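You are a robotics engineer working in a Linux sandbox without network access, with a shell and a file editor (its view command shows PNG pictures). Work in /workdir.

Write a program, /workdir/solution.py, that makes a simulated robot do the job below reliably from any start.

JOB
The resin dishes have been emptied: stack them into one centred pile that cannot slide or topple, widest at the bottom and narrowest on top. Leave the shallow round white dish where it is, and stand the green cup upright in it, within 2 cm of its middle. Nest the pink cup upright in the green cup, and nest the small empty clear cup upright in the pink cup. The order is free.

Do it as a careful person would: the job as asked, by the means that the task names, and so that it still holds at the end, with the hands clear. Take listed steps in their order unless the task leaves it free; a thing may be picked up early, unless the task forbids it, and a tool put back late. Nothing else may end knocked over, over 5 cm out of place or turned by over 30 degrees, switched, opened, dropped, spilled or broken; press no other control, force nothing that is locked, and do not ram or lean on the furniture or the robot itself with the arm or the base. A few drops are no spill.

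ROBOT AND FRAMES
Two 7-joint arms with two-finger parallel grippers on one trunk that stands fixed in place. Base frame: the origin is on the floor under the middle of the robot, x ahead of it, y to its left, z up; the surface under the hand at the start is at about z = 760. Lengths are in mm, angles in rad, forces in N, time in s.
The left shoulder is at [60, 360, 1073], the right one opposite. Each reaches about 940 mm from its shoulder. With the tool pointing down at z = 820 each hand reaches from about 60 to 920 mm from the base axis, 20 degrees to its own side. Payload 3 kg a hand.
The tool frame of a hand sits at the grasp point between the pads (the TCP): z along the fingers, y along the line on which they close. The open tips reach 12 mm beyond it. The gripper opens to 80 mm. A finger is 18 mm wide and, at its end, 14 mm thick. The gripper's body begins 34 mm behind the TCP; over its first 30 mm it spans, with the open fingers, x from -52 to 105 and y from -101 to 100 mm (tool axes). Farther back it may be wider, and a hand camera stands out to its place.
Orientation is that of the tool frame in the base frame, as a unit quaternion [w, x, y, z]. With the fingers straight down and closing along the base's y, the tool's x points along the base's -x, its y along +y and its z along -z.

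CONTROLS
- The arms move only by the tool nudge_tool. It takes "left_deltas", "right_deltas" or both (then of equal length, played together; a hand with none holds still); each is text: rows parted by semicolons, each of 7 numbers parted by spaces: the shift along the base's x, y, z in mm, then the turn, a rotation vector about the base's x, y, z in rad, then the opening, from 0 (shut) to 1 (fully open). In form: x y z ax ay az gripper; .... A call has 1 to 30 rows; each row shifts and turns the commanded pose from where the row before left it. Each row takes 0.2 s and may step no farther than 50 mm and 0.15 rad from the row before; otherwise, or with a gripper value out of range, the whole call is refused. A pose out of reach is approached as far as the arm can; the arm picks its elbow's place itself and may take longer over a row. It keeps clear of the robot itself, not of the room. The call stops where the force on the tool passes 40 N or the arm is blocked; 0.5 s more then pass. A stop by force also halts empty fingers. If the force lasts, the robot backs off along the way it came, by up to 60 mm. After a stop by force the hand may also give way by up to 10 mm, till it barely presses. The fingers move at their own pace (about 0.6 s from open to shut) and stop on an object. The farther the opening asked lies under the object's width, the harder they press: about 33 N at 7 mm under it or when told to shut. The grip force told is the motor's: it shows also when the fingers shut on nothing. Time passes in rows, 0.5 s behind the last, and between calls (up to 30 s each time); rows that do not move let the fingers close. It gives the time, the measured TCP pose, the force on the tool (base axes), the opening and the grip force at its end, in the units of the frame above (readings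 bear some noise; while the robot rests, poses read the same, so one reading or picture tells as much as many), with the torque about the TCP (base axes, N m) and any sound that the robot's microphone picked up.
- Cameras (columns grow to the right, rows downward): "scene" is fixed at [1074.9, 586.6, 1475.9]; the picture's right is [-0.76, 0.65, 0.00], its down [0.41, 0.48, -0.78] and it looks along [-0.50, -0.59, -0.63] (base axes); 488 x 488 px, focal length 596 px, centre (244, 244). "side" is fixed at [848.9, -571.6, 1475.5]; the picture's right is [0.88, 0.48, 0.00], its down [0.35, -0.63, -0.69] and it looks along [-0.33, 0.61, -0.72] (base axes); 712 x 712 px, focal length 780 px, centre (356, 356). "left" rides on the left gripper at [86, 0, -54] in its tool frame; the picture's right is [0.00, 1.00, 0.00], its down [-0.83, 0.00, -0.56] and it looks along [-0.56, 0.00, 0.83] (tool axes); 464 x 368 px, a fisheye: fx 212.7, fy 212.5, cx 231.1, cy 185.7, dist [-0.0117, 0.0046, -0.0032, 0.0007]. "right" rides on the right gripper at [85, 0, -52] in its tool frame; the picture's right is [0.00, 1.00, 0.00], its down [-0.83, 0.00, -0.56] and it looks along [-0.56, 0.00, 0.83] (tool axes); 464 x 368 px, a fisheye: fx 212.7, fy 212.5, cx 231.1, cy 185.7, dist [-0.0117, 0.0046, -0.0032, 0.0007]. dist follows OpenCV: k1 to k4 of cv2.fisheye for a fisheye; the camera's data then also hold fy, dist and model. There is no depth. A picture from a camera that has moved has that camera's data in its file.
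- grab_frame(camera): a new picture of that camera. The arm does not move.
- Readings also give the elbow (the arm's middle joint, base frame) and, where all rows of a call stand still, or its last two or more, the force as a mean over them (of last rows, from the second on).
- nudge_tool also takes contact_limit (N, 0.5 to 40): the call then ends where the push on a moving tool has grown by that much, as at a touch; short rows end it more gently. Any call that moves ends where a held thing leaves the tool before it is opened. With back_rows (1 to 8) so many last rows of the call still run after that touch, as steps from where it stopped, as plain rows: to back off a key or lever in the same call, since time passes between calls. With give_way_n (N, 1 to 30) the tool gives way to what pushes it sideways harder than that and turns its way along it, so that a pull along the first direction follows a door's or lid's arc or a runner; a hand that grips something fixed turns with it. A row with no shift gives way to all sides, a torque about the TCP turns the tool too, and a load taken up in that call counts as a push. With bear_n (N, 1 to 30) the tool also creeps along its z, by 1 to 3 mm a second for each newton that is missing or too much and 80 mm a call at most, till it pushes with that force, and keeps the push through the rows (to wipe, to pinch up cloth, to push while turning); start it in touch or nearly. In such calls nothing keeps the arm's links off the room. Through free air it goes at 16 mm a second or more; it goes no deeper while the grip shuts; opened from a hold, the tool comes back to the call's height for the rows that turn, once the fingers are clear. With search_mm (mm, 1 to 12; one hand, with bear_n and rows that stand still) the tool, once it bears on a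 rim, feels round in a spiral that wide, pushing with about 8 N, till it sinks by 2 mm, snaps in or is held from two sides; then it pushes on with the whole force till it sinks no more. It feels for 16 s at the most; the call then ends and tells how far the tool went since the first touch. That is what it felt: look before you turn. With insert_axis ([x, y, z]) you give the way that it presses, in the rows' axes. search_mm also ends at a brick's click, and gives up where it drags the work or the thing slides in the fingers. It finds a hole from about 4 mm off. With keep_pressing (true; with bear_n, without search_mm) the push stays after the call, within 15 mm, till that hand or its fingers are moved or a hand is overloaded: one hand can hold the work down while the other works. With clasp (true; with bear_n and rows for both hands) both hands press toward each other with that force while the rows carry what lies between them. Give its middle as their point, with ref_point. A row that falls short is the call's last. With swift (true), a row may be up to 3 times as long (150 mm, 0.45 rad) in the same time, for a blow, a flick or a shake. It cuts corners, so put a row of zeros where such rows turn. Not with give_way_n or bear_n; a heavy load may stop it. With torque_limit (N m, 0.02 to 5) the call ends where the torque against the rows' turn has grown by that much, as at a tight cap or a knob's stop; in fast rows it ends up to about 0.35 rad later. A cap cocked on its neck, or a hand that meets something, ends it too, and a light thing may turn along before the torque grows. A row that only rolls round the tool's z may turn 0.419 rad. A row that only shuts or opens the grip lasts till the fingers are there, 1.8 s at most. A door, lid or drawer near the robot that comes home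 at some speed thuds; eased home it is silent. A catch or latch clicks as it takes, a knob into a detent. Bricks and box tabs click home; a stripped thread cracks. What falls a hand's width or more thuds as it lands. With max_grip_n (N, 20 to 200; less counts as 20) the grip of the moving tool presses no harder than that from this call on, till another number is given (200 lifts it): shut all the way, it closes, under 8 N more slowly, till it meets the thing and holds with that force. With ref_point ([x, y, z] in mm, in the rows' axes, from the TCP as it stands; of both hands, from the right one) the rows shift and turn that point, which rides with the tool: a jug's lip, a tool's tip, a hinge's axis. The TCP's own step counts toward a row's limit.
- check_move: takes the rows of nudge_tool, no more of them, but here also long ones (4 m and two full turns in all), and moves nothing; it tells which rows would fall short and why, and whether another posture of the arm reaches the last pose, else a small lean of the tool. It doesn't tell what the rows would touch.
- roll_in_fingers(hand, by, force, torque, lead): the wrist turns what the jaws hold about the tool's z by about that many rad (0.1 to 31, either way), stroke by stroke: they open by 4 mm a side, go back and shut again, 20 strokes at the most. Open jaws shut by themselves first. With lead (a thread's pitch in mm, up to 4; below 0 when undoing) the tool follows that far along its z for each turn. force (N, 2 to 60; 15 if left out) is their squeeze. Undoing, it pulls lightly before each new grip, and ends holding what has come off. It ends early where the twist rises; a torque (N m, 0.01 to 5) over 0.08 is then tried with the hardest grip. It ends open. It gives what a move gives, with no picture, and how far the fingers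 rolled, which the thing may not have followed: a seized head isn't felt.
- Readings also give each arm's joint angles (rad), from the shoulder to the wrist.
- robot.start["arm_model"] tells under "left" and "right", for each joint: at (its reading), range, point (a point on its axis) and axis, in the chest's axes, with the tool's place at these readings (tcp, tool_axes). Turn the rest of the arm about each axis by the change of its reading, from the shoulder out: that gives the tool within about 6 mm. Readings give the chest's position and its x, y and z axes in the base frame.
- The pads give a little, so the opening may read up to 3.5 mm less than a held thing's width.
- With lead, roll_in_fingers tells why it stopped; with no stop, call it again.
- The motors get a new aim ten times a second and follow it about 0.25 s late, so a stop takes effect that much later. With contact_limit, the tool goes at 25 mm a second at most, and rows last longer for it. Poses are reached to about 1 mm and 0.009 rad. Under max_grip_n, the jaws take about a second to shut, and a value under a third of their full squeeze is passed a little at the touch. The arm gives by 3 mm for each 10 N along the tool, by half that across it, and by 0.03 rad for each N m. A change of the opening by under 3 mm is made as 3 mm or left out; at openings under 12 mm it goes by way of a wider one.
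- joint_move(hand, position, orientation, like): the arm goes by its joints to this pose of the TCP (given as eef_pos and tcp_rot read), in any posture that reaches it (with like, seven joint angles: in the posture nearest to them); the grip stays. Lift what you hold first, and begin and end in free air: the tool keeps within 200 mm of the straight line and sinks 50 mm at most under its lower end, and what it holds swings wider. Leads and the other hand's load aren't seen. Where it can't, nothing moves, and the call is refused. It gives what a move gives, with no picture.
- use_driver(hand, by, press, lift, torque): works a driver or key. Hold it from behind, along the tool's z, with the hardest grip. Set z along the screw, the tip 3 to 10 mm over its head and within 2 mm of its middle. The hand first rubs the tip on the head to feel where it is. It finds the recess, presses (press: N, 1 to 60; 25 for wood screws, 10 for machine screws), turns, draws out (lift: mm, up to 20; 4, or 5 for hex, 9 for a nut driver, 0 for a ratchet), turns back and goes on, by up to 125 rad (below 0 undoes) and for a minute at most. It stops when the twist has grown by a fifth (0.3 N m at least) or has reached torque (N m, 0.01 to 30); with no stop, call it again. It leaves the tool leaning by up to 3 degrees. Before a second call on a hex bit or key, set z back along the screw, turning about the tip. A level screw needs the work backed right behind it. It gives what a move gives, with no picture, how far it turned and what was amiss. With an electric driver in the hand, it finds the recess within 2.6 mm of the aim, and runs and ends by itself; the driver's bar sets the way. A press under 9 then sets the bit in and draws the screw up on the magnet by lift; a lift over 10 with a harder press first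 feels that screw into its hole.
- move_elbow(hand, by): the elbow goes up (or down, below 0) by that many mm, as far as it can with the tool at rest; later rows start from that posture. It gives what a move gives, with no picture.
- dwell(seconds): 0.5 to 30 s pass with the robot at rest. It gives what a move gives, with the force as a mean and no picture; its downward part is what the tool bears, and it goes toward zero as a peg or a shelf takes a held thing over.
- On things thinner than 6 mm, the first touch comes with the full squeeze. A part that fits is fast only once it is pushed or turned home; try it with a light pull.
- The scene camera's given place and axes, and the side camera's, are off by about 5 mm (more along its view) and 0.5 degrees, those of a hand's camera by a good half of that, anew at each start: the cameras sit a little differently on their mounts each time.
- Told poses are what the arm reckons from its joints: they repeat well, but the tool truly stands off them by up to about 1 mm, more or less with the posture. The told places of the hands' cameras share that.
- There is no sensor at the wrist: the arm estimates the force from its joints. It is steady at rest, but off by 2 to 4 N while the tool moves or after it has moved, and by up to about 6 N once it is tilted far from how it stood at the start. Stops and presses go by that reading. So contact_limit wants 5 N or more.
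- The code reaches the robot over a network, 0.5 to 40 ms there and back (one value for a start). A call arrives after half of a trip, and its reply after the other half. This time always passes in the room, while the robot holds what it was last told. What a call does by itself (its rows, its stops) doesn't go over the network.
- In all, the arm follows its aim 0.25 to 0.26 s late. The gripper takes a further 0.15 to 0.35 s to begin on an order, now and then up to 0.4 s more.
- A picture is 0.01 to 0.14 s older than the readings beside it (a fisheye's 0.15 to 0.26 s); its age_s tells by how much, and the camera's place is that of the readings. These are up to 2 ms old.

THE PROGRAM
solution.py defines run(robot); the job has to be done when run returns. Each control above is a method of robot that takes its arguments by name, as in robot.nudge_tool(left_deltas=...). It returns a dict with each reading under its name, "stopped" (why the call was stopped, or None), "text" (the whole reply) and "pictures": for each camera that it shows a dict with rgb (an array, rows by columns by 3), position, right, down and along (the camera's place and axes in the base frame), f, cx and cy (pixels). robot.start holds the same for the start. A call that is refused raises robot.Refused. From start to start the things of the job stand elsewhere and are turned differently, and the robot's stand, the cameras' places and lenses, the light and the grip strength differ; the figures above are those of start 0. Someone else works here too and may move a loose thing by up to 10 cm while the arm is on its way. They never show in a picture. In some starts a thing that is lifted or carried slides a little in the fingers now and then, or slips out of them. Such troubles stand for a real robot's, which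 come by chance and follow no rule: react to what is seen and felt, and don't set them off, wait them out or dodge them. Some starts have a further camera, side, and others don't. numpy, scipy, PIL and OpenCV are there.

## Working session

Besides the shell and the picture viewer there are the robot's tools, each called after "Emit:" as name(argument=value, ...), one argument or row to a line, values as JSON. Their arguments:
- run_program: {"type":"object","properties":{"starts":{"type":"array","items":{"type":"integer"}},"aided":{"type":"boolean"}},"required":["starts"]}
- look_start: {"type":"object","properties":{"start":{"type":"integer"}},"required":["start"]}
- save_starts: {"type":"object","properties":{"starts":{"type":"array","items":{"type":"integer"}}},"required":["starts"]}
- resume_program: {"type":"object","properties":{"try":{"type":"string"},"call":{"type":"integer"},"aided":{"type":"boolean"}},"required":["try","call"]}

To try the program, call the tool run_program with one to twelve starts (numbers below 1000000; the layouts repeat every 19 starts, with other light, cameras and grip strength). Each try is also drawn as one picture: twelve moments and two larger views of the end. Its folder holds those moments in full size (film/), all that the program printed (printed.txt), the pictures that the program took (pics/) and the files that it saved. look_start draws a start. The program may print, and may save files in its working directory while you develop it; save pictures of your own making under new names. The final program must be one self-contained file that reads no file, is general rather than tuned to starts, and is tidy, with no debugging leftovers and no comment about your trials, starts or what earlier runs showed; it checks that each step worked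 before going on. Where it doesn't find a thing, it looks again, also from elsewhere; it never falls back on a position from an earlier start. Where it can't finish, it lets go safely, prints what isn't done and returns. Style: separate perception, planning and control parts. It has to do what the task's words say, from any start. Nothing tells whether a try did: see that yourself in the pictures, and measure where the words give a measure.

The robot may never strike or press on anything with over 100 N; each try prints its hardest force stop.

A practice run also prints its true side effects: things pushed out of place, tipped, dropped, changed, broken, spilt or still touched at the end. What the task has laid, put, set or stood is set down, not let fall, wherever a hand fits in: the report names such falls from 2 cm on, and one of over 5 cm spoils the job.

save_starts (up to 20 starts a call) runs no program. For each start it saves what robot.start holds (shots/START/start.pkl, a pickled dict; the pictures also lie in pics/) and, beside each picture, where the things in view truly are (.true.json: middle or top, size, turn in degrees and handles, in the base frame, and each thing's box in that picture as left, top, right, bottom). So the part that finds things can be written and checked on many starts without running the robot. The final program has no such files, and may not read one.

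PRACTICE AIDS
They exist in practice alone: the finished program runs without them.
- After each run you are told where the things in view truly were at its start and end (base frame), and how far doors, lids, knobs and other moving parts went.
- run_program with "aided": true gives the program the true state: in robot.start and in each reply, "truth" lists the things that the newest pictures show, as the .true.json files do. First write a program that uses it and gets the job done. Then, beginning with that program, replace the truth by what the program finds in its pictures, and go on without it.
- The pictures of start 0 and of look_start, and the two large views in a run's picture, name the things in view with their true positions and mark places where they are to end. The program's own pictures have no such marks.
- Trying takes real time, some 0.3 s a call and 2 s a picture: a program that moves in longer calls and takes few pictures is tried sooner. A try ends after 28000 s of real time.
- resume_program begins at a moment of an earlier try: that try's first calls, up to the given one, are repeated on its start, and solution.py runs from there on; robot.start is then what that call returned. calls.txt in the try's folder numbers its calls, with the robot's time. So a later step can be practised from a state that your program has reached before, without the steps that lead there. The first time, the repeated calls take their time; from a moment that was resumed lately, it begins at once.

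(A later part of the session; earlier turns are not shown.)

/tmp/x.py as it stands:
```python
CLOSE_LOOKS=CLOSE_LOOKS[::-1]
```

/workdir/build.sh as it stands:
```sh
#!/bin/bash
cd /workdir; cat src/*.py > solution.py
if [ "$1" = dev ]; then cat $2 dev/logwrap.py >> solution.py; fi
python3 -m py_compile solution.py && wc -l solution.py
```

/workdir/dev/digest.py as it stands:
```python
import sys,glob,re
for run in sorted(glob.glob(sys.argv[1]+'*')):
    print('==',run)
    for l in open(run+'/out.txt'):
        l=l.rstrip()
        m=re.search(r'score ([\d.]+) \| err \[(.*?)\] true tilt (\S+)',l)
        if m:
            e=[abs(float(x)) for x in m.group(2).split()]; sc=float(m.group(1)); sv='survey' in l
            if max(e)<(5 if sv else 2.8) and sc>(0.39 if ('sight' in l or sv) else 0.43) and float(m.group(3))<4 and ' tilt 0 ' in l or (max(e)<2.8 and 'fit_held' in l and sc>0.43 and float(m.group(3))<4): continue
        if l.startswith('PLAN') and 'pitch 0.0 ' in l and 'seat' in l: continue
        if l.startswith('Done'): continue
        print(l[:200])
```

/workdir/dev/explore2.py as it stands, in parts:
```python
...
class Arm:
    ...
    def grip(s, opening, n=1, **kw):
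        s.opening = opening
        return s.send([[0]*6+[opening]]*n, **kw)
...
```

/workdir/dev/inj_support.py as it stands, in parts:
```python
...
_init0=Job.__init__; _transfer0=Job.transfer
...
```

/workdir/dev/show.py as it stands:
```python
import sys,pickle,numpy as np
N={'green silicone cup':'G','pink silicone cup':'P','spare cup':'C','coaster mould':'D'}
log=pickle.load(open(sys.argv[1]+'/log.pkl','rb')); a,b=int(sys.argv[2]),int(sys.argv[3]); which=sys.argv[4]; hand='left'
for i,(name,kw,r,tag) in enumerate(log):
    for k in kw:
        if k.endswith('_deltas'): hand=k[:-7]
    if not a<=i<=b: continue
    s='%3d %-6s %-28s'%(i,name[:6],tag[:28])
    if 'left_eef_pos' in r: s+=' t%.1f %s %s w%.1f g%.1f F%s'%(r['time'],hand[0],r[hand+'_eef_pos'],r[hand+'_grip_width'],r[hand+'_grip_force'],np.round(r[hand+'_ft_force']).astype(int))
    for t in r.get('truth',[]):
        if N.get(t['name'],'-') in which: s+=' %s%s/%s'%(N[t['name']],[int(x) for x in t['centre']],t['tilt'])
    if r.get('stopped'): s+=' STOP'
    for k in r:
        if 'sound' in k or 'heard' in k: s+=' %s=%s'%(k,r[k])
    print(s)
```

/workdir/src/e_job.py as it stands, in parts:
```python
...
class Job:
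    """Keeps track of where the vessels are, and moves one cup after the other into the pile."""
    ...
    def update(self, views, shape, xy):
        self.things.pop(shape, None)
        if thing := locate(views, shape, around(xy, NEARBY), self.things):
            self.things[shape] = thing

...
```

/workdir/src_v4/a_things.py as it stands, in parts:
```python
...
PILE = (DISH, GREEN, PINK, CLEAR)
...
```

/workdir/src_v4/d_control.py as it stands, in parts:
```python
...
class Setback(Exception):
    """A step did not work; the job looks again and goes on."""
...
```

```bash
cd /workdir; python3 dev/show.py runs/021_start4 44 84 P | cut -c1-220
```

```text
 44 nudge_ follow<go<settle<lower<pick< t53.6 l [593.6, 281.1, 844.9] w80.1 g0.1 F[-1  2 -2] P[593, 281, 788]/0
 45 nudge_ follow<lower<pick<transfer<a t55.8 l [592.9, 281.5, 807.4] w80.1 g0.1 F[-2  0  0] P[593, 281, 788]/0
 46 grab_f look<pick<transfer<advance<w P[593, 281, 788]/0
 47 nudge_ set_fingers<take_hold<pick<t t57.2 l [592.9, 281.5, 807.7] w64.3 g14.4 F[-1  0  0] P[593, 281, 788]/0
 48 dwell  take_hold<pick<transfer<adva t58.3 l [592.8, 281.4, 807.9] w60.2 g8.4 F[-2  0  0] P[593, 281, 788]/0
 49 dwell  take_hold<pick<transfer<adva t59.3 l [592.8, 281.4, 807.9] w60.2 g8.4 F[-2  0  0] P[593, 281, 788]/0
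 50 dwell  take_hold<pick<transfer<adva t60.3 l [592.8, 281.4, 807.9] w60.2 g8.2 F[-2  0  0] P[593, 281, 788]/0
 51 nudge_ follow<go<transfer<advance<w t61.9 l [592.8, 281.2, 835.3] w59.7 g3.6 F[-1  0 -1] P[593, 282, 805]/1 STOP
 52 dwell  follow<go<transfer<advance<w t63.4 l [592.8, 281.2, 835.3] w60.7 g7.1 F[-1  0 -1] P[593, 282, 805]/1
 53 grab_f look<transfer<advance<work<r P[593, 282, 805]/1
 54 nudge_ follow<go<carry<aim<transfer t70.4 l [676.6, -54.1, 844.8] w58.7 g0.0 F[0 1 0] P[673, -13, 788]/1 STOP
 55 dwell  follow<go<carry<aim<transfer t71.9 l [676.5, -54.1, 844.7] w58.7 g0.0 F[0 1 0] P[673, -13, 788]/0
 56 nudge_ set_fingers<let_go<transfer< t73.2 l [676.6, -54.1, 844.7] w79.7 g0.0 F[0 1 0] P[673, -13, 788]/0
 57 nudge_ follow<let_go<transfer<advan t74.5 l [676.7, -54.1, 885.0] w79.7 g0.0 F[-2  0 -1] P[673, -13, 788]/0
 58 nudge_ follow<go<travel<inspect<fin t76.7 l [673.4, 21.9, 946.1] w79.7 g0.1 F[ 0  0 -1] P[673, -13, 788]/0
 59 grab_f look<inspect<find<advance<wo P[673, -13, 788]/0
 60 nudge_ follow<go<travel<inspect<fin t79.2 l [705.1, -69.1, 945.8] w79.7 g0.1 F[ 0  2 -1] P[673, -13, 788]/0
 61 grab_f look<inspect<find<advance<wo P[673, -13, 788]/0
 62 nudge_ follow<go<travel<park<use<ch t83.6 l [479.3, 479.5, 1019.4] w79.7 g0.0 F[ 0 -1  0] P[673, -13, 788]/0
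 63 check_ can_follow<choose_transfer<t P[673, -13, 788]/0
 64 nudge_ follow<go<travel<pick<transf t87.0 r [672.2, -11.9, 946.1] w79.6 g0.0 F[ 0  0 -1] P[673, -13, 788]/0
 65 grab_f look<pick<transfer<advance<w P[673, -13, 788]/0
 66 nudge_ follow<go<pick<transfer<adva t89.1 r [673.4, -12.5, 844.5] w79.6 g0.0 F[0 1 0] P[673, -13, 788]/0
 67 grab_f look<pick<transfer<advance<w P[673, -13, 788]/0
 68 nudge_ follow<go<settle<lower<pick< t90.1 r [672.9, -13.0, 845.3] w79.6 g0.1 F[0 2 1] P[673, -13, 788]/0
 69 nudge_ follow<go<settle<lower<pick< t91.0 r [672.8, -13.2, 844.2] w79.6 g0.1 F[-1  2  1] P[673, -13, 788]/0
 70 nudge_ follow<lower<pick<transfer<a t93.2 r [672.4, -12.8, 808.1] w79.6 g0.0 F[0 0 0] P[673, -13, 788]/0
 71 grab_f look<pick<transfer<advance<w P[673, -13, 788]/0
 72 nudge_ set_fingers<take_hold<pick<t t94.9 r [672.9, -12.5, 808.8] w62.2 g11.0 F[-1  0  3] P[673, -13, 788]/0
 73 dwell  take_hold<pick<transfer<adva t95.9 r [672.9, -12.5, 808.9] w60.9 g7.8 F[0 1 2] P[673, -13, 788]/0
 74 dwell  take_hold<pick<transfer<adva t96.9 r [673.0, -12.5, 808.9] w60.7 g8.3 F[0 1 3] P[673, -13, 788]/0
 75 dwell  take_hold<pick<transfer<adva t97.9 r [673.0, -12.5, 808.9] w60.9 g8.0 F[0 1 3] P[673, -13, 788]/0
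 76 nudge_ follow<go<transfer<advance<w t99.0 r [672.5, -12.7, 835.5] w58.5 g0.0 F[ 1  2 -1] P[672, -11, 789]/4
 77 dwell  follow<go<transfer<advance<w t100.5 r [672.5, -12.7, 835.3] w58.5 g0.1 F[ 1  2 -1] P[672, -13, 788]/0
 78 nudge_ set_fingers<let_go<transfer< t101.8 r [672.5, -12.8, 835.3] w80.1 g0.1 F[ 1  2 -1] P[672, -13, 788]/0
 79 nudge_ follow<let_go<transfer<advan t103.1 r [673.0, -12.8, 875.6] w80.1 g0.0 F[0 0 0] P[672, -13, 788]/0
 80 nudge_ follow<go<travel<inspect<fin t104.7 r [663.3, -87.1, 945.6] w80.1 g0.0 F[0 1 2] P[672, -13, 788]/0
 81 grab_f look<inspect<find<advance<wo P[672, -13, 788]/0
 82 nudge_ follow<go<travel<inspect<fin t106.4 r [696.3, 82.7, 945.6] w80.1 g0.1 F[-1  2  0] P[672, -13, 788]/0
 83 grab_f look<inspect<find<advance<wo P[672, -13, 788]/0
 84 check_ can_follow<choose_transfer<t P[672, -13, 788]/0
```

```bash
cd /workdir; cat dev/inj_support.py; cat > dev/inj_aside.py <<'E'


# ---- development: a setback on purpose while a cup is held over the pile
import zlib as _z
_INJ={'done':False}
_aim0=Job.aim; _init0=Job.__init__
def _init(self,robot):
    _init0(self,robot)
    rng=np.random.default_rng(_z.crc32(robot.start['pictures']['scene']['rgb'].tobytes()[:3000])+SALT)
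    _INJ.update(shape=PILE[rng.choice([1,2,3])])
    print('INJECT aside',_INJ['shape'].name)
def _aim(self,arm,grip,goal):
    r=_aim0(self,arm,grip,goal)
    if not _INJ['done'] and grip.shape is _INJ['shape']:
        _INJ['done']=True; raise Setback('injected')
    return r
Job.__init__=_init; Job.aim=_aim
E
(cat dev/inj_aside.py; echo "SALT=1") > /tmp/x.py; ./build.sh dev /tmp/x.py
```

```text
# ---- development: corrupts the belief, as if someone had moved a thing since it was seen
import zlib as _z
_INJ={}
_init0=Job.__init__; _transfer0=Job.transfer
def _init(self,robot):
    _init0(self,robot)
    _INJ['rng']=np.random.default_rng(_z.crc32(robot.start['pictures']['scene']['rgb'].tobytes()[:3000])+SALT); _INJ['seen']=set()
def _transfer(self,cup,seat):
    rng=_INJ['rng']
    if cup.shape not in _INJ['seen'] and seat:
        _INJ['seen'].add(cup.shape); mode='support'
        who=[cup.shape] if mode=='cup' else list(PILE[:PILE.index(cup.shape)]) if mode=='support' else [PILE[PILE.index(cup.shape)+1]]
        for _ in range(100):
            a=rng.uniform(0,7); d=rng.uniform(12,45)*np.array([np.cos(a),np.sin(a),0]); p=self.things[who[0]].xy+d[:2]
            ok=all(distance(p,t.xy)>100 for s,t in self.things.items() if s not in who) and 430<p[0]<780
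            if mode=='support' and cup.shape is not GREEN: ok=ok and unit(cup.xy-self.things[who[0]].xy)@unit(d[:2])>-0.3
            if ok: break
        else: d=d*0
        print('INJECT',mode,[s.name for s in who],d.round())
        for s in who: self.things[s]=replace(self.things[s],centre=self.things[s].centre+d)
        if mode=='cup': cup=self.things[cup.shape]
        if mode=='support': seat=replace(seat,centre=seat.centre+d)
    return _transfer0(self,cup,seat)
Job.__init__=_init; Job.transfer=_transfer
1264 solution.py
```

Emit:
run_program(
  starts=[36,2,7,11,15],
  aided=true,
)

```text
start 36: the program ran to its end; ended at 178 s after 119 calls; force stops 0; side effects: none; picture: runs/022_start36/film.png
truly, at the start (base frame, mm): green silicone cup middle [719.0, -325.0, 788.0], turned 167.0 degrees; coaster mould middle [808.0, -7.0, 768.0], turned 2.0 degrees; pink silicone cup middle [626.0, 129.0, 788.0], turned 21.0 degrees; spare cup middle [722.0, 435.0, 793.0], turned 89.0 degrees
truly, at the end (base frame, mm): green silicone cup middle [809.0, -9.0, 792.0], turned -173.0 degrees; coaster mould middle [808.0, -7.0, 768.0], turned 2.0 degrees; pink silicone cup middle [809.0, -9.0, 816.0], turned 2.0 degrees; spare cup middle [809.0, -9.0, 829.0], turned 58.0 degrees; silver key clip middle [655.0, -611.0, 762.0], turned -90.0 degrees; brass key clip middle [645.0, -656.0, 762.0], turned -90.0 degrees; key ring middle [614.0, -774.0, 766.0], turned 35.0 degrees; oval flag charm middle [782.0, -741.0, 912.0], turned -90.0 degrees; stir stick middle [684.0, 732.0, 761.0], turned -94.0 degrees; key ring middle [669.0, -751.0, 766.0], turned -90.0 degrees; key ring middle [642.0, -774.0, 766.0], turned -65.0 degrees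; sanding block middle [800.0, -635.0, 775.0], turned 0.0 degrees; fittings tray middle [645.0, -790.0, 768.0], turned -90.0 degrees; stir stick middle [716.0, 740.0, 761.0], turned -89.0 degrees; timer dial middle [615.0, 840.0, 808.0], turned to 0.0 degrees (shut 0.0, open 355.0); key ring middle [671.0, -784.0, 766.0], turned -50.0 degrees
truly, parts that move: kitchen scale tare button slides from 0 (shut) to 2 (open) mm: -0 at the start, -0 to -0 on the way, -0 at the end; letter mould left edge turns from 0 (shut) to 80 (open) degrees: 0 at the start, 0 to 0 on the way, 0 at the end; letter mould right edge turns from 0 (shut) to 80 (open) degrees: 0 at the start, 0 to 0 on the way, 0 at the end; charm mould left edge turns from 0 (shut) to 80 (open) degrees: 0 at the start, 0 to 0 on the way, 0 at the end; charm mould right edge turns from 0 (shut) to 80 (open) degrees: -0 at the start, -0 to -0 on the way, -0 at the end; timer dial turns from 0 (shut) to 355 (open) degrees: 0 at the start, 0 to 0 on the way, 0 at the end; silver key clip gate turns from 0 (shut) to 30 (open) degrees: -0 at the start, -0 to -0 on the way, -0 at the end; brass key clip gate turns from 0 (shut) to 30 (open) degrees: -0 at the start, -0 to -0 on the way, -0 at the end
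Setback: injected.
Done: the green, pink and clear cups are nested in the white dish.

start 2: the program ran to its end; ended at 148 s after 114 calls; force stops 0; side effects: none; picture: runs/022_start2/film.png
truly, at the start (base frame, mm): green silicone cup middle [566.0, -157.0, 788.0], turned -43.0 degrees; coaster mould middle [606.0, -322.0, 768.0], turned -146.0 degrees; pink silicone cup middle [692.0, -23.0, 788.0], turned -23.0 degrees; spare cup middle [685.0, 224.0, 793.0], turned -101.0 degrees
truly, at the end (base frame, mm): green silicone cup middle [608.0, -322.0, 792.0], turned -63.0 degrees; coaster mould middle [606.0, -322.0, 768.0], turned -146.0 degrees; pink silicone cup middle [608.0, -322.0, 816.0], turned -40.0 degrees; spare cup middle [608.0, -323.0, 828.0], turned -170.0 degrees; stir stick middle [634.0, 632.0, 761.0], turned -94.0 degrees; timer dial middle [565.0, 740.0, 808.0], turned to 0.0 degrees (shut 0.0, open 355.0); stir stick middle [666.0, 640.0, 761.0], turned -89.0 degrees; kitchen timer middle [565.0, 740.0, 777.0], turned -90.0 degrees; silver key clip middle [605.0, -711.0, 762.0], turned -90.0 degrees; stir stick middle [698.0, 632.0, 761.0], turned -92.0 degrees; brass key clip middle [595.0, -756.0, 762.0], turned -90.0 degrees; stir stick middle [730.0, 640.0, 761.0], turned -87.0 degrees; art brush middle [795.0, -590.0, 765.0], turned -88.0 degrees; kitchen scale tare button middle [809.0, 315.0, 779.0], slid to -0.0 (shut 0.0, open 2.0); sanding block middle [750.0, -735.0, 775.0], turned 0.0 degrees
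truly, parts that move: kitchen scale tare button slides from 0 (shut) to 2 (open) mm: -0 at the start, -0 to -0 on the way, -0 at the end; letter mould left edge turns from 0 (shut) to 80 (open) degrees: 0 at the start, 0 to 0 on the way, 0 at the end; letter mould right edge turns from 0 (shut) to 80 (open) degrees: 0 at the start, 0 to 0 on the way, 0 at the end; charm mould right edge turns from 0 (shut) to 80 (open) degrees: -0 at the start, -0 to -0 on the way, -0 at the end; charm mould left edge turns from 0 (shut) to 80 (open) degrees: 0 at the start, 0 to 0 on the way, 0 at the end; timer dial turns from 0 (shut) to 355 (open) degrees: 0 at the start, 0 to 0 on the way, 0 at the end; brass key clip gate turns from 0 (shut) to 30 (open) degrees: -0 at the start, -0 to -0 on the way, -0 at the end
Setback: injected.
Done: the green, pink and clear cups are nested in the white dish.

start 7: the program ran to its end; ended at 170 s after 138 calls; force stops 0; side effects: none; picture: runs/022_start7/film.png
truly, at the start (base frame, mm): green silicone cup middle [574.0, -517.0, 788.0], turned -81.0 degrees; coaster mould middle [583.0, -237.0, 768.0], turned -125.0 degrees; pink silicone cup middle [610.0, 30.0, 788.0], turned -165.0 degrees; spare cup middle [593.0, 150.0, 793.0], turned -82.0 degrees; art brush middle [745.0, -590.0, 765.0], turned -88.0 degrees; silver key clip middle [555.0, -711.0, 762.0], turned -90.0 degrees
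truly, at the end (base frame, mm): green silicone cup middle [585.0, -238.0, 792.0], turned -51.0 degrees; coaster mould middle [583.0, -237.0, 768.0], turned -125.0 degrees; pink silicone cup middle [585.0, -238.0, 816.0], turned 124.0 degrees; spare cup middle [585.0, -238.0, 828.0], turned -116.0 degrees; stir stick middle [584.0, 632.0, 761.0], turned -94.0 degrees; stir stick middle [616.0, 640.0, 761.0], turned -89.0 degrees; stir stick middle [648.0, 632.0, 761.0], turned -92.0 degrees; silver key clip middle [555.0, -711.0, 762.0], turned -90.0 degrees; kitchen timer middle [515.0, 740.0, 777.0], turned -90.0 degrees; stir stick middle [680.0, 640.0, 761.0], turned -87.0 degrees; brass key clip middle [545.0, -756.0, 762.0], turned -90.0 degrees; art brush middle [745.0, -590.0, 765.0], turned -88.0 degrees; kitchen scale tare button middle [759.0, 315.0, 779.0], slid to -0.0 (shut 0.0, open 2.0); sanding block middle [700.0, -735.0, 775.0], turned 0.0 degrees; oval flag charm middle [682.0, -841.0, 912.0], turned -90.0 degrees; rough glitter coaster middle [818.0, -555.0, 764.0], turned -90.0 degrees
truly, parts that move: kitchen scale tare button slides from 0 (shut) to 2 (open) mm: -0 at the start, -0 to -0 on the way, -0 at the end; letter mould left edge turns from 0 (shut) to 80 (open) degrees: 0 at the start, 0 to 0 on the way, 0 at the end; letter mould right edge turns from 0 (shut) to 80 (open) degrees: 0 at the start, 0 to 0 on the way, 0 at the end; charm mould left edge turns from 0 (shut) to 80 (open) degrees: 0 at the start, 0 to 0 on the way, 0 at the end; charm mould right edge turns from 0 (shut) to 80 (open) degrees: -0 at the start, -0 to -0 on the way, -0 at the end; brass key clip gate turns from 0 (shut) to 30 (open) degrees: -0 at the start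, -0 to -0 on the way, -0 at the end; silver key clip gate turns from 0 (shut) to 30 (open) degrees: -0 at the start, -0 to -0 on the way, -0 at the end; timer dial turns from 0 (shut) to 355 (open) degrees: 0 at the start, 0 to 0 on the way, 0 at the end
Setback: injected.
Setback: the cup slipped out of the fingers.
Done: the green, pink and clear cups are nested in the white dish.

start 11: the program ran to its end; ended at 193 s after 162 calls; force stops 0; side effects: none; picture: runs/022_start11/film.png
truly, at the start (base frame, mm): green silicone cup middle [615.0, -226.0, 788.0], turned -107.0 degrees; coaster mould middle [611.0, -74.0, 768.0], turned -65.0 degrees; pink silicone cup middle [822.0, -29.0, 788.0], turned 109.0 degrees; spare cup middle [748.0, 312.0, 793.0], turned 135.0 degrees; charm mould right edge middle [945.0, -143.0, 762.0], turned to -0.0 degrees (shut 0.0, open 80.0); block mould middle [980.0, -235.0, 773.0], turned -86.0 degrees; art brush middle [845.0, -540.0, 765.0], turned -88.0 degrees
truly, at the end (base frame, mm): green silicone cup middle [612.0, -73.0, 792.0], turned -88.0 degrees; coaster mould middle [611.0, -74.0, 768.0], turned -65.0 degrees; pink silicone cup middle [611.0, -73.0, 816.0], turned 19.0 degrees; spare cup middle [612.0, -73.0, 829.0], turned 80.0 degrees; silver key clip middle [655.0, -661.0, 762.0], turned -90.0 degrees; brass key clip middle [645.0, -706.0, 762.0], turned -90.0 degrees; stir stick middle [684.0, 682.0, 761.0], turned -94.0 degrees; timer dial middle [615.0, 790.0, 808.0], turned to 0.0 degrees (shut 0.0, open 355.0); stir stick middle [716.0, 690.0, 761.0], turned -89.0 degrees; kitchen timer middle [615.0, 790.0, 777.0], turned -90.0 degrees; stir stick middle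 [748.0, 682.0, 761.0], turned -92.0 degrees; oval flag charm middle [782.0, -791.0, 912.0], turned -90.0 degrees; key ring middle [614.0, -824.0, 766.0], turned 35.0 degrees; stir stick middle [780.0, 690.0, 761.0], turned -87.0 degrees
truly, parts that move: charm mould right edge turns from 0 (shut) to 80 (open) degrees: -0 at the start, -0 to -0 on the way, -0 at the end; kitchen scale tare button slides from 0 (shut) to 2 (open) mm: -0 at the start, -0 to -0 on the way, -0 at the end; letter mould left edge turns from 0 (shut) to 80 (open) degrees: 0 at the start, 0 to 0 on the way, 0 at the end; letter mould right edge turns from 0 (shut) to 80 (open) degrees: 0 at the start, 0 to 0 on the way, 0 at the end; charm mould left edge turns from 0 (shut) to 80 (open) degrees: 0 at the start, 0 to 0 on the way, 0 at the end; timer dial turns from 0 (shut) to 355 (open) degrees: 0 at the start, 0 to 0 on the way, 0 at the end
Setback: injected.
Setback: the cup slipped out of the fingers.
Done: the green, pink and clear cups are nested in the white dish.

start 15: the program ran to its end; ended at 147 s after 116 calls; force stops 0; side effects: none; picture: runs/022_start15/film.png
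truly, at the start (base frame, mm): green silicone cup middle [749.0, -114.0, 788.0], turned -147.0 degrees; coaster mould middle [611.0, -160.0, 768.0], turned -21.0 degrees; pink silicone cup middle [778.0, 105.0, 788.0], turned -4.0 degrees; spare cup middle [662.0, 308.0, 793.0], turned -147.0 degrees; kitchen scale tare button middle [859.0, 315.0, 779.0], slid to -0.0 (shut 0.0, open 2.0)
truly, at the end (base frame, mm): green silicone cup middle [613.0, -159.0, 792.0], turned -149.0 degrees; coaster mould middle [611.0, -160.0, 768.0], turned -21.0 degrees; pink silicone cup middle [613.0, -158.0, 816.0], turned -22.0 degrees; spare cup middle [613.0, -159.0, 829.0], turned -178.0 degrees; silver key clip middle [655.0, -711.0, 762.0], turned -90.0 degrees; brass key clip middle [645.0, -756.0, 762.0], turned -90.0 degrees
truly, parts that move: kitchen scale tare button slides from 0 (shut) to 2 (open) mm: -0 at the start, -0 to -0 on the way, -0 at the end; letter mould left edge turns from 0 (shut) to 80 (open) degrees: 0 at the start, 0 to 0 on the way, 0 at the end; letter mould right edge turns from 0 (shut) to 80 (open) degrees: 0 at the start, 0 to 0 on the way, 0 at the end; charm mould right edge turns from 0 (shut) to 80 (open) degrees: -0 at the start, -0 to -0 on the way, -0 at the end; charm mould left edge turns from 0 (shut) to 80 (open) degrees: 0 at the start, 0 to 0 on the way, 0 at the end; timer dial turns from 0 (shut) to 355 (open) degrees: 0 at the start, 0 to 0 on the way, 0 at the end
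Setback: injected.
Done: the green, pink and clear cups are nested in the white dish.
```

```bash
cd /workdir; python3 dev/digest.py runs/022_ | grep -v "update white dish"
```

```text
== runs/022_start11
INJECT aside pink cup
PLAN pink cup right pitch 0.3 yaws 0.35 0.35 seat effort 8.1 (0.0s)
Setback: injected.
  #96 t117.8 refit confirm clear cup [745.1 311.6 792.5] tilt 0 score 0.53 | err [-2.9 -0.4 -0.5] true tilt 0 (0.1s)
  #100 t121.9 fit_held pick clear cup [744.9 312.1 793.1] tilt 0 score 0.52 | err [-3.1  0.1  0.1] true tilt 0 (0.1s)
  #105 t128.1 STOP follow<go<transfer<advance: stopped in row 3 (left hand): the held thing left the tool; the commanded pose is now the measured one
Setback: the cup slipped out of the fingers.
  #128 t153.2 STOP follow<go<carry<aim: stopped in row 14 (left hand): the held thing left the tool; the commanded pose is now the measured one
Setback: the cup slipped out of the fingers.
END [([611.0, -74.0, 768.0], 0), ([612.0, -73.0, 792.0], 0), ([611.0, -73.0, 816.0], 0), ([612.0, -73.0, 829.0], 0)]
== runs/022_start15
INJECT aside pink cup
Setback: injected.
END [([611.0, -160.0, 768.0], 0), ([613.0, -159.0, 792.0], 0), ([613.0, -158.0, 816.0], 1), ([613.0, -159.0, 829.0], 2)]
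== runs/022_start2
INJECT aside clear cup
PLAN clear cup right pitch 0.42 yaws 0.70 0.17 seat effort 9.2 (0.0s)
Setback: injected.
  #97 t126.0 fit_held pick clear cup [ 639.7 -442.8  793.8] tilt 0 score 0.51 | err [-0.3 -2.8  0.8] true tilt 0 (0.1s)
  #105 t135.8 fit_held check_grip clear cup [ 606.6 -318.2  886.3] tilt 1 score 0.42 | err [-0.4  0.8 -0.7] true tilt 3 (0.1s)
END [([606.0, -322.0, 768.0], 0), ([608.0, -322.0, 792.0], 0), ([608.0, -322.0, 816.0], 1), ([608.0, -323.0, 828.0], 2)]
== runs/022_start36
INJECT aside clear cup
  #4 t3.8 locate survey white dish [802.9  -9.4 768.5] tilt 0 score 0.41 | err [-5.1 -2.4  0.5] true tilt 0 (2.0s)
PLAN green cup right pitch 0.3 yaws 0.00 0.35 seat effort 4.9 (0.0s)
PLAN pink cup right pitch 0.3 yaws 0.70 0.35 seat effort 7.7 (0.0s)
PLAN clear cup left pitch 0.42 yaws 0.17 -0.52 seat effort 8.1 (0.0s)
Setback: injected.
  #92 t139.5 locate update clear cup [715.4  81.1 792.5] tilt 0 score 0.51 | err [-3.6 -0.9 -0.5] true tilt 0 (0.2s)
PLAN clear cup left pitch 0.42 yaws -0.35 -0.52 seat effort 8.1 (0.0s)
  #95 t141.5 refit confirm clear cup [715.8  82.1 792.5] tilt 0 score 0.48 | err [-3.2  0.1 -0.5] true tilt 0 (0.0s)
  #97 t143.4 refit confirm clear cup [716.1  82.  792.5] tilt 0 score 0.47 | err [-2.9 -0.  -0.5] true tilt 0 (0.1s)
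  #118 t173.3 locate update clear cup [808.9 -10.1 826.5] tilt 0 score 0.43 | err [-0.1 -1.1 -2.5] true tilt 0 (0.2s)
END [([808.0, -7.0, 768.0], 0), ([809.0, -9.0, 792.0], 0), ([809.0, -9.0, 816.0], 0), ([809.0, -9.0, 829.0], 0)]
== runs/022_start7
INJECT aside pink cup
Setback: injected.
  #104 t129.7 STOP follow<go<carry<aim: stopped in row 5 (right hand): the held thing left the tool; the commanded pose is now the measured one
Setback: the cup slipped out of the fingers.
  #128 t156.6 fit_held check_grip clear cup [ 584.4 -239.5  886.1] tilt 1 score 0.43 | err [0.4 0.5 0.1] true tilt 3 (0.1s)
  #137 t167.6 locate update clear cup [ 585.6 -235.4  826.5] tilt 0 score 0.43 | err [ 0.6  2.6 -1.5] true tilt 1 (0.2s)
END [([583.0, -237.0, 768.0], 0), ([585.0, -238.0, 792.0], 0), ([585.0, -238.0, 816.0], 0), ([585.0, -238.0, 828.0], 1)]
```

```bash
cd /workdir; (cat dev/inj_drop.py; echo "SALT,WEIGHTS,RANGE=11,(.2,.4,.4),(8,90)") > /tmp/x.py; ./build.sh dev /tmp/x.py
```

```text
1273 solution.py
```

Emit:
run_program(
  starts=[0,1,3,5,6,8,10,12],
  aided=true,
)

```text
start 0: the program ran to its end; ended at 147 s after 112 calls; force stops 0; side effects: none; picture: runs/023_start0/film.png
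truly, at the start (base frame, mm): green silicone cup middle [759.0, -212.0, 788.0], turned -10.0 degrees; coaster mould middle [588.0, -186.0, 768.0], turned 0.0 degrees; pink silicone cup middle [764.0, 95.0, 788.0], turned -70.0 degrees; spare cup middle [663.0, 376.0, 793.0], turned 154.0 degrees; charm mould right edge middle [895.0, -143.0, 762.0], turned to -0.0 degrees (shut 0.0, open 80.0); kitchen scale tare button middle [809.0, 365.0, 779.0], slid to -0.0 (shut 0.0, open 2.0); block mould middle [930.0, -235.0, 773.0], turned -86.0 degrees; resin l letter middle [869.0, 76.0, 766.0], turned -90.0 degrees; charm mould middle [895.0, -80.0, 764.0], turned -90.0 degrees; white resin blank middle [923.0, -118.0, 765.0], turned -90.0 degrees; art brush middle [795.0, -540.0, 765.0], turned -88.0 degrees
truly, at the end (base frame, mm): green silicone cup middle [589.0, -187.0, 792.0], turned -1.0 degrees; coaster mould middle [588.0, -187.0, 768.0], turned 0.0 degrees; pink silicone cup middle [589.0, -187.0, 816.0], turned -105.0 degrees; spare cup middle [589.0, -187.0, 828.0], turned 104.0 degrees; silver key clip middle [605.0, -661.0, 762.0], turned -90.0 degrees; brass key clip middle [595.0, -706.0, 762.0], turned -90.0 degrees; stir stick middle [634.0, 682.0, 761.0], turned -94.0 degrees; stir stick middle [666.0, 690.0, 761.0], turned -89.0 degrees; timer dial middle [565.0, 790.0, 808.0], turned to 0.0 degrees (shut 0.0, open 355.0); stir stick middle [698.0, 682.0, 761.0], turned -92.0 degrees; kitchen timer middle [565.0, 790.0, 777.0], turned -90.0 degrees; art brush middle [795.0, -540.0, 765.0], turned -88.0 degrees; oval flag charm middle [732.0, -791.0, 912.0], turned -90.0 degrees; stir stick middle [730.0, 690.0, 761.0], turned -87.0 degrees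; sanding block middle [750.0, -685.0, 775.0], turned 0.0 degrees; kitchen scale tare button middle [809.0, 365.0, 779.0], slid to -0.0 (shut 0.0, open 2.0)
truly, parts that move: charm mould right edge turns from 0 (shut) to 80 (open) degrees: -0 at the start, -0 to -0 on the way, -0 at the end; kitchen scale tare button slides from 0 (shut) to 2 (open) mm: -0 at the start, -0 to -0 on the way, -0 at the end; letter mould left edge turns from 0 (shut) to 80 (open) degrees: 0 at the start, 0 to 0 on the way, 0 at the end; letter mould right edge turns from 0 (shut) to 80 (open) degrees: 0 at the start, 0 to 0 on the way, 0 at the end; charm mould left edge turns from 0 (shut) to 80 (open) degrees: 0 at the start, 0 to 0 on the way, 0 at the end; timer dial turns from 0 (shut) to 355 (open) degrees: 0 at the start, 0 to 0 on the way, 0 at the end
Setback: the cup slipped out of the fingers.
Done: the green, pink and clear cups are nested in the white dish.

start 1: the program ran to its end; ended at 185 s after 132 calls; force stops 0; side effects: none; picture: runs/023_start1/film.png
truly, at the start (base frame, mm): green silicone cup middle [694.0, -395.0, 788.0], turned 63.0 degrees; coaster mould middle [560.0, -175.0, 768.0], turned 91.0 degrees; pink silicone cup middle [528.0, 31.0, 788.0], turned -144.0 degrees; spare cup middle [556.0, 335.0, 793.0], turned 135.0 degrees; resin l letter middle [819.0, 27.0, 766.0], turned -90.0 degrees; letter mould middle [845.0, 100.0, 765.0], turned -90.0 degrees; letter mould left edge middle [843.0, 166.0, 765.0], turned to 0.0 degrees (shut 0.0, open 80.0); kitchen scale tare button middle [759.0, 315.0, 779.0], slid to -0.0 (shut 0.0, open 2.0); letter mould right edge middle [844.0, 32.0, 765.0], turned to 0.0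 degrees (shut 0.0, open 80.0); art brush middle [745.0, -590.0, 765.0], turned -88.0 degrees; charm mould left edge middle [845.0, -68.0, 762.0], turned to 0.0 degrees (shut 0.0, open 80.0)
truly, at the end (base frame, mm): green silicone cup middle [560.0, -174.0, 792.0], turned 83.0 degrees; coaster mould middle [560.0, -175.0, 768.0], turned 91.0 degrees; pink silicone cup middle [560.0, -174.0, 817.0], turned -166.0 degrees; spare cup middle [560.0, -174.0, 829.0], turned 15.0 degrees; stir stick middle [584.0, 632.0, 761.0], turned -94.0 degrees; stir stick middle [616.0, 640.0, 761.0], turned -89.0 degrees; timer dial middle [515.0, 740.0, 808.0], turned to 0.0 degrees (shut 0.0, open 355.0); stir stick middle [648.0, 632.0, 761.0], turned -92.0 degrees; silver key clip middle [555.0, -711.0, 762.0], turned -90.0 degrees; kitchen timer middle [515.0, 740.0, 777.0], turned -90.0 degrees; stir stick middle [680.0, 640.0, 761.0], turned -87.0 degrees; brass key clip middle [545.0, -756.0, 762.0], turned -90.0 degrees; art brush middle [745.0, -590.0, 765.0], turned -88.0 degrees; kitchen scale tare button middle [759.0, 315.0, 779.0], slid to -0.0 (shut 0.0, open 2.0); sanding block middle [700.0, -735.0, 775.0], turned 0.0 degrees; oval flag charm middle [682.0, -841.0, 912.0], turned -90.0 degrees
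truly, parts that move: letter mould left edge turns from 0 (shut) to 80 (open) degrees: 0 at the start, 0 to 0 on the way, 0 at the end; kitchen scale tare button slides from 0 (shut) to 2 (open) mm: -0 at the start, -0 to -0 on the way, -0 at the end; letter mould right edge turns from 0 (shut) to 80 (open) degrees: 0 at the start, 0 to 0 on the way, 0 at the end; charm mould left edge turns from 0 (shut) to 80 (open) degrees: 0 at the start, 0 to 0 on the way, 0 at the end; charm mould right edge turns from 0 (shut) to 80 (open) degrees: -0 at the start, -0 to -0 on the way, -0 at the end; timer dial turns from 0 (shut) to 355 (open) degrees: 0 at the start, 0 to 0 on the way, 0 at the end; silver key clip gate turns from 0 (shut) to 30 (open) degrees: -0 at the start, -0 to -0 on the way, -0 at the end
Setback: the cup slipped out of the fingers.
Done: the green, pink and clear cups are nested in the white dish.

start 3: the program ran to its end; ended at 186 s after 137 calls; force stops 0; side effects: none; picture: runs/023_start3/film.png
truly, at the start (base frame, mm): green silicone cup middle [645.0, -314.0, 788.0], turned 178.0 degrees; coaster mould middle [679.0, -74.0, 768.0], turned 4.0 degrees; pink silicone cup middle [563.0, 20.0, 788.0], turned 179.0 degrees; spare cup middle [716.0, 244.0, 793.0], turned -146.0 degrees; resin l letter middle [869.0, 26.0, 766.0], turned -90.0 degrees; letter mould left edge middle [893.0, 166.0, 765.0], turned to 0.0 degrees (shut 0.0, open 80.0); letter mould middle [895.0, 100.0, 765.0], turned -90.0 degrees
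truly, at the end (base frame, mm): green silicone cup middle [681.0, -74.0, 792.0], turned -161.0 degrees; coaster mould middle [679.0, -74.0, 768.0], turned 4.0 degrees; pink silicone cup middle [681.0, -74.0, 816.0], turned -180.0 degrees; spare cup middle [681.0, -74.0, 828.0], turned -43.0 degrees; stir stick middle [634.0, 632.0, 761.0], turned -94.0 degrees; timer dial middle [565.0, 740.0, 808.0], turned to 0.0 degrees (shut 0.0, open 355.0); stir stick middle [666.0, 640.0, 761.0], turned -89.0 degrees; silver key clip middle [605.0, -711.0, 762.0], turned -90.0 degrees; kitchen timer middle [565.0, 740.0, 777.0], turned -90.0 degrees; stir stick middle [698.0, 632.0, 761.0], turned -92.0 degrees; brass key clip middle [595.0, -756.0, 762.0], turned -90.0 degrees; stir stick middle [730.0, 640.0, 761.0], turned -87.0 degrees; art brush middle [795.0, -590.0, 765.0], turned -88.0 degrees; kitchen scale tare button middle [809.0, 315.0, 779.0], slid to -0.0 (shut 0.0, open 2.0); sanding block middle [750.0, -735.0, 775.0], turned 0.0 degrees
truly, parts that move: letter mould left edge turns from 0 (shut) to 80 (open) degrees: 0 at the start, 0 to 0 on the way, 0 at the end; letter mould right edge turns from 0 (shut) to 80 (open) degrees: 0 at the start, 0 to 0 on the way, 0 at the end; kitchen scale tare button slides from 0 (shut) to 2 (open) mm: -0 at the start, -0 to -0 on the way, -0 at the end; charm mould right edge turns from 0 (shut) to 80 (open) degrees: -0 at the start, -0 to -0 on the way, -0 at the end; charm mould left edge turns from 0 (shut) to 80 (open) degrees: 0 at the start, 0 to 0 on the way, 0 at the end; timer dial turns from 0 (shut) to 355 (open) degrees: 0 at the start, 0 to 0 on the way, 0 at the end
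Setback: the cup slipped out of the fingers.
Done: the green, pink and clear cups are nested in the white dish.

start 5: the program ran to its end; ended at 115 s after 86 calls; force stops 0; side effects: none; picture: runs/023_start5/film.png
truly, at the start (base frame, mm): green silicone cup middle [695.0, -316.0, 788.0], turned -112.0 degrees; coaster mould middle [541.0, 5.0, 768.0], turned 26.0 degrees; pink silicone cup middle [505.0, 160.0, 788.0], turned 4.0 degrees; spare cup middle [646.0, 235.0, 793.0], turned -124.0 degrees; silver key clip middle [555.0, -711.0, 762.0], turned -90.0 degrees; brass key clip middle [545.0, -756.0, 762.0], turned -90.0 degrees; key ring middle [514.0, -874.0, 766.0], turned 35.0 degrees; oval flag charm middle [682.0, -841.0, 912.0], turned -90.0 degrees; key ring middle [542.0, -874.0, 766.0], turned -65.0 degrees; fittings tray middle [545.0, -890.0, 768.0], turned -90.0 degrees; key ring middle [541.0, -903.0, 766.0], turned -40.0 degrees; key ring middle [571.0, -885.0, 766.0], turned -50.0 degrees; key ring middle [541.0, -933.0, 766.0], turned -15.0 degrees; key ring middle [568.0, -924.0, 766.0], turned -10.0 degrees; sanding block middle [700.0, -735.0, 775.0], turned 0.0 degrees
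truly, at the end (base frame, mm): green silicone cup middle [543.0, 6.0, 792.0], turned -72.0 degrees; coaster mould middle [541.0, 5.0, 768.0], turned 26.0 degrees; pink silicone cup middle [543.0, 6.0, 816.0], turned 27.0 degrees; spare cup middle [543.0, 5.0, 828.0], turned -155.0 degrees; stir stick middle [584.0, 632.0, 761.0], turned -94.0 degrees; stir stick middle [616.0, 640.0, 761.0], turned -89.0 degrees; timer dial middle [515.0, 740.0, 808.0], turned to 0.0 degrees (shut 0.0, open 355.0); stir stick middle [648.0, 632.0, 761.0], turned -92.0 degrees; silver key clip middle [555.0, -711.0, 762.0], turned -90.0 degrees; kitchen timer middle [515.0, 740.0, 777.0], turned -90.0 degrees; stir stick middle [680.0, 640.0, 761.0], turned -87.0 degrees; brass key clip middle [545.0, -756.0, 762.0], turned -90.0 degrees; art brush middle [745.0, -590.0, 765.0], turned -88.0 degrees; kitchen scale tare button middle [759.0, 315.0, 779.0], slid to -0.0 (shut 0.0, open 2.0); sanding block middle [700.0, -735.0, 775.0], turned 0.0 degrees; oval flag charm middle [682.0, -841.0, 912.0], turned -90.0 degrees
truly, parts that move: letter mould left edge turns from 0 (shut) to 80 (open) degrees: 0 at the start, 0 to 0 on the way, 0 at the end; letter mould right edge turns from 0 (shut) to 80 (open) degrees: 0 at the start, 0 to 0 on the way, 0 at the end; kitchen scale tare button slides from 0 (shut) to 2 (open) mm: -0 at the start, -0 to -0 on the way, -0 at the end; charm mould right edge turns from 0 (shut) to 80 (open) degrees: -0 at the start, -0 to -0 on the way, -0 at the end; charm mould left edge turns from 0 (shut) to 80 (open) degrees: 0 at the start, 0 to 0 on the way, 0 at the end; timer dial turns from 0 (shut) to 355 (open) degrees: 0 at the start, 0 to 0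 on the way, 0 at the end
Setback: the cup slipped out of the fingers.
Done: the green, pink and clear cups are nested in the white dish.

start 6: the program ran to its end; ended at 256 s after 185 calls; force stops 0; side effects: none; picture: runs/023_start6/film.png
truly, at the start (base frame, mm): green silicone cup middle [593.0, -255.0, 788.0], turned -105.0 degrees; coaster mould middle [615.0, -101.0, 768.0], turned -76.0 degrees; pink silicone cup middle [803.0, -15.0, 788.0], turned 17.0 degrees; spare cup middle [601.0, 262.0, 793.0], turned 73.0 degrees
truly, at the end (base frame, mm): green silicone cup middle [617.0, -101.0, 792.0], turned -93.0 degrees; coaster mould middle [615.0, -101.0, 768.0], turned -76.0 degrees; pink silicone cup middle [617.0, -101.0, 816.0], turned -142.0 degrees; spare cup middle [617.0, -101.0, 828.0], turned 43.0 degrees; silver key clip middle [655.0, -611.0, 762.0], turned -90.0 degrees; brass key clip middle [645.0, -656.0, 762.0], turned -90.0 degrees; key ring middle [614.0, -774.0, 766.0], turned 35.0 degrees; key ring middle [642.0, -774.0, 766.0], turned -65.0 degrees; sanding block middle [800.0, -635.0, 775.0], turned 0.0 degrees; fittings tray middle [645.0, -790.0, 768.0], turned -90.0 degrees; key ring middle [671.0, -784.0, 766.0], turned -50.0 degrees; key ring middle [641.0, -803.0, 766.0], turned -40.0 degrees; art brush middle [845.0, -490.0, 765.0], turned -88.0 degrees
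truly, parts that move: letter mould left edge turns from 0 (shut) to 80 (open) degrees: 0 at the start, 0 to 0 on the way, 0 at the end; letter mould right edge turns from 0 (shut) to 80 (open) degrees: 0 at the start, 0 to 0 on the way, 0 at the end; charm mould left edge turns from 0 (shut) to 80 (open) degrees: 0 at the start, 0 to 0 on the way, 0 at the end; kitchen scale tare button slides from 0 (shut) to 2 (open) mm: -0 at the start, -0 to -0 on the way, -0 at the end; charm mould right edge turns from 0 (shut) to 80 (open) degrees: -0 at the start, -0 to -0 on the way, -0 at the end; timer dial turns from 0 (shut) to 355 (open) degrees: 0 at the start, 0 to 0 on the way, 0 at the end; silver key clip gate turns from 0 (shut) to 30 (open) degrees: -0 at the start, -0 to -0 on the way, -0 at the end
Setback: the cup slipped out of the fingers.
Done: the green, pink and clear cups are nested in the white dish.

start 8: the program ran to its end; ended at 181 s after 140 calls; force stops 0; side effects: none; picture: runs/023_start8/film.png
truly, at the start (base frame, mm): green silicone cup middle [594.0, -442.0, 788.0], turned 53.0 degrees; coaster mould middle [717.0, -66.0, 768.0], turned 174.0 degrees; pink silicone cup middle [591.0, 56.0, 788.0], turned 137.0 degrees; spare cup middle [653.0, 185.0, 793.0], turned -29.0 degrees; resin l letter middle [819.0, 77.0, 766.0], turned -90.0 degrees; letter mould middle [845.0, 150.0, 765.0], turned -90.0 degrees; letter mould right edge middle [844.0, 82.0, 765.0], turned to 0.0 degrees (shut 0.0, open 80.0); letter mould left edge middle [843.0, 216.0, 765.0], turned to 0.0 degrees (shut 0.0, open 80.0); kitchen scale tare button middle [759.0, 365.0, 779.0], slid to -0.0 (shut 0.0, open 2.0); charm mould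 left edge middle [845.0, -18.0, 762.0], turned to 0.0 degrees (shut 0.0, open 80.0); round flag charm middle [872.0, -38.0, 765.0], turned -90.0 degrees; charm mould middle [845.0, -80.0, 764.0], turned -90.0 degrees; white resin blank middle [873.0, -118.0, 765.0], turned -90.0 degrees; charm mould right edge middle [845.0, -143.0, 762.0], turned to -0.0 degrees (shut 0.0, open 80.0)
truly, at the end (base frame, mm): green silicone cup middle [718.0, -66.0, 792.0], turned 84.0 degrees; coaster mould middle [717.0, -66.0, 768.0], turned 174.0 degrees; pink silicone cup middle [718.0, -66.0, 816.0], turned 78.0 degrees; spare cup middle [718.0, -66.0, 829.0], turned -38.0 degrees; silver key clip middle [555.0, -661.0, 762.0], turned -90.0 degrees; brass key clip middle [545.0, -706.0, 762.0], turned -90.0 degrees; art brush middle [745.0, -540.0, 765.0], turned -88.0 degrees; kitchen scale tare button middle [759.0, 365.0, 779.0], slid to -0.0 (shut 0.0, open 2.0); oval flag charm middle [682.0, -791.0, 912.0], turned -90.0 degrees; sanding block middle [700.0, -685.0, 775.0], turned 0.0 degrees; key ring middle [514.0, -795.0, 766.0], turned 10.0 degrees; key ring middle [542.0, -795.0, 766.0], turned -91.0 degrees; key ring middle [569.0, -801.0, 766.0], turned -90.0 degrees; rough glitter coaster middle [818.0, -505.0, 764.0], turned -90.0 degrees; key ring middle [514.0, -824.0, 766.0], turned 35.0 degrees; key ring middle [542.0, -824.0, 766.0], turned -65.0 degrees
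truly, parts that move: letter mould right edge turns from 0 (shut) to 80 (open) degrees: 0 at the start, 0 to 0 on the way, 0 at the end; letter mould left edge turns from 0 (shut) to 80 (open) degrees: 0 at the start, 0 to 0 on the way, 0 at the end; kitchen scale tare button slides from 0 (shut) to 2 (open) mm: -0 at the start, -0 to -0 on the way, -0 at the end; charm mould left edge turns from 0 (shut) to 80 (open) degrees: 0 at the start, 0 to 0 on the way, 0 at the end; charm mould right edge turns from 0 (shut) to 80 (open) degrees: -0 at the start, -0 to -0 on the way, -0 at the end; silver key clip gate turns from 0 (shut) to 30 (open) degrees: -0 at the start, -0 to -0 on the way, -0 at the end; brass key clip gate turns from 0 (shut) to 30 (open) degrees: -0 at the start, -0 to -0 on the way, -0 at the end; timer dial turns from 0 (shut) to 355 (open) degrees: 0 at the start, 0 to 0 on the way, 0 at the end
Setback: the cup slipped out of the fingers.
Done: the green, pink and clear cups are nested in the white dish.

start 10: the program ran to its end; ended at 133 s after 107 calls; force stops 0; side effects: none; picture: runs/023_start10/film.png
truly, at the start (base frame, mm): green silicone cup middle [566.0, -311.0, 788.0], turned 26.0 degrees; coaster mould middle [590.0, -56.0, 768.0], turned 51.0 degrees; pink silicone cup middle [576.0, 85.0, 788.0], turned 152.0 degrees; spare cup middle [633.0, 291.0, 793.0], turned 178.0 degrees; kitchen scale tare button middle [759.0, 365.0, 779.0], slid to -0.0 (shut 0.0, open 2.0); charm mould right edge middle [845.0, -143.0, 762.0], turned to -0.0 degrees (shut 0.0, open 80.0); resin l letter middle [819.0, 76.0, 766.0], turned -90.0 degrees; block mould middle [880.0, -235.0, 773.0], turned -86.0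 degrees; letter mould left edge middle [843.0, 216.0, 765.0], turned to 0.0 degrees (shut 0.0, open 80.0); letter mould middle [845.0, 150.0, 765.0], turned -90.0 degrees; charm mould middle [845.0, -80.0, 764.0], turned -90.0 degrees; white resin blank middle [873.0, -118.0, 765.0], turned -90.0 degrees
truly, at the end (base frame, mm): green silicone cup middle [591.0, -57.0, 792.0], turned 80.0 degrees; coaster mould middle [590.0, -56.0, 768.0], turned 51.0 degrees; pink silicone cup middle [591.0, -57.0, 816.0], turned 162.0 degrees; spare cup middle [591.0, -57.0, 829.0], turned 148.0 degrees; silver key clip middle [555.0, -661.0, 762.0], turned -90.0 degrees; brass key clip middle [545.0, -706.0, 762.0], turned -90.0 degrees; art brush middle [745.0, -540.0, 765.0], turned -88.0 degrees; oval flag charm middle [682.0, -791.0, 912.0], turned -90.0 degrees; kitchen scale tare button middle [759.0, 365.0, 779.0], slid to -0.0 (shut 0.0, open 2.0); sanding block middle [700.0, -685.0, 775.0], turned 0.0 degrees; key ring middle [514.0, -795.0, 766.0], turned 10.0 degrees; key ring middle [541.0, -795.0, 766.0], turned -91.0 degrees; key ring middle [569.0, -801.0, 766.0], turned -90.0 degrees; rough glitter coaster middle [818.0, -505.0, 764.0], turned -90.0 degrees; key ring middle [514.0, -824.0, 766.0], turned 35.0 degrees; key ring middle [542.0, -824.0, 766.0], turned -65.0 degrees
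truly, parts that move: kitchen scale tare button slides from 0 (shut) to 2 (open) mm: -0 at the start, -0 to -0 on the way, -0 at the end; charm mould right edge turns from 0 (shut) to 80 (open) degrees: -0 at the start, -0 to -0 on the way, -0 at the end; letter mould left edge turns from 0 (shut) to 80 (open) degrees: 0 at the start, 0 to 0 on the way, 0 at the end; letter mould right edge turns from 0 (shut) to 80 (open) degrees: 0 at the start, 0 to 0 on the way, 0 at the end; charm mould left edge turns from 0 (shut) to 80 (open) degrees: 0 at the start, 0 to 0 on the way, 0 at the end; timer dial turns from 0 (shut) to 355 (open) degrees: 0 at the start, 0 to 0 on the way, 0 at the end
Setback: the cup slipped out of the fingers.
Done: the green, pink and clear cups are nested in the white dish.

start 12: the program ran to its end; ended at 189 s after 143 calls; force stops 0; side effects: none; picture: runs/023_start12/film.png
truly, at the start (base frame, mm): green silicone cup middle [615.0, -314.0, 788.0], turned 51.0 degrees; coaster mould middle [606.0, -46.0, 768.0], turned -9.0 degrees; pink silicone cup middle [724.0, 82.0, 788.0], turned 173.0 degrees; spare cup middle [738.0, 276.0, 793.0], turned 144.0 degrees; charm mould right edge middle [945.0, -193.0, 762.0], turned to -0.0 degrees (shut 0.0, open 80.0); charm mould middle [945.0, -130.0, 764.0], turned -90.0 degrees
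truly, at the end (base frame, mm): green silicone cup middle [607.0, -47.0, 792.0], turned 82.0 degrees; coaster mould middle [606.0, -46.0, 768.0], turned -9.0 degrees; pink silicone cup middle [607.0, -47.0, 816.0], turned -78.0 degrees; spare cup middle [608.0, -46.0, 829.0], turned 114.0 degrees; silver key clip middle [655.0, -711.0, 762.0], turned -90.0 degrees; brass key clip middle [645.0, -756.0, 762.0], turned -90.0 degrees
truly, parts that move: charm mould right edge turns from 0 (shut) to 80 (open) degrees: -0 at the start, -0 to -0 on the way, -0 at the end; kitchen scale tare button slides from 0 (shut) to 2 (open) mm: -0 at the start, -0 to -0 on the way, -0 at the end; letter mould left edge turns from 0 (shut) to 80 (open) degrees: 0 at the start, 0 to 0 on the way, 0 at the end; letter mould right edge turns from 0 (shut) to 80 (open) degrees: 0 at the start, 0 to 0 on the way, 0 at the end; charm mould left edge turns from 0 (shut) to 80 (open) degrees: 0 at the start, 0 to 0 on the way, 0 at the end; timer dial turns from 0 (shut) to 355 (open) degrees: 0 at the start, 0 to 0 on the way, 0 at the end
Setback: the cup slipped out of the fingers.
Done: the green, pink and clear cups are nested in the white dish.
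```

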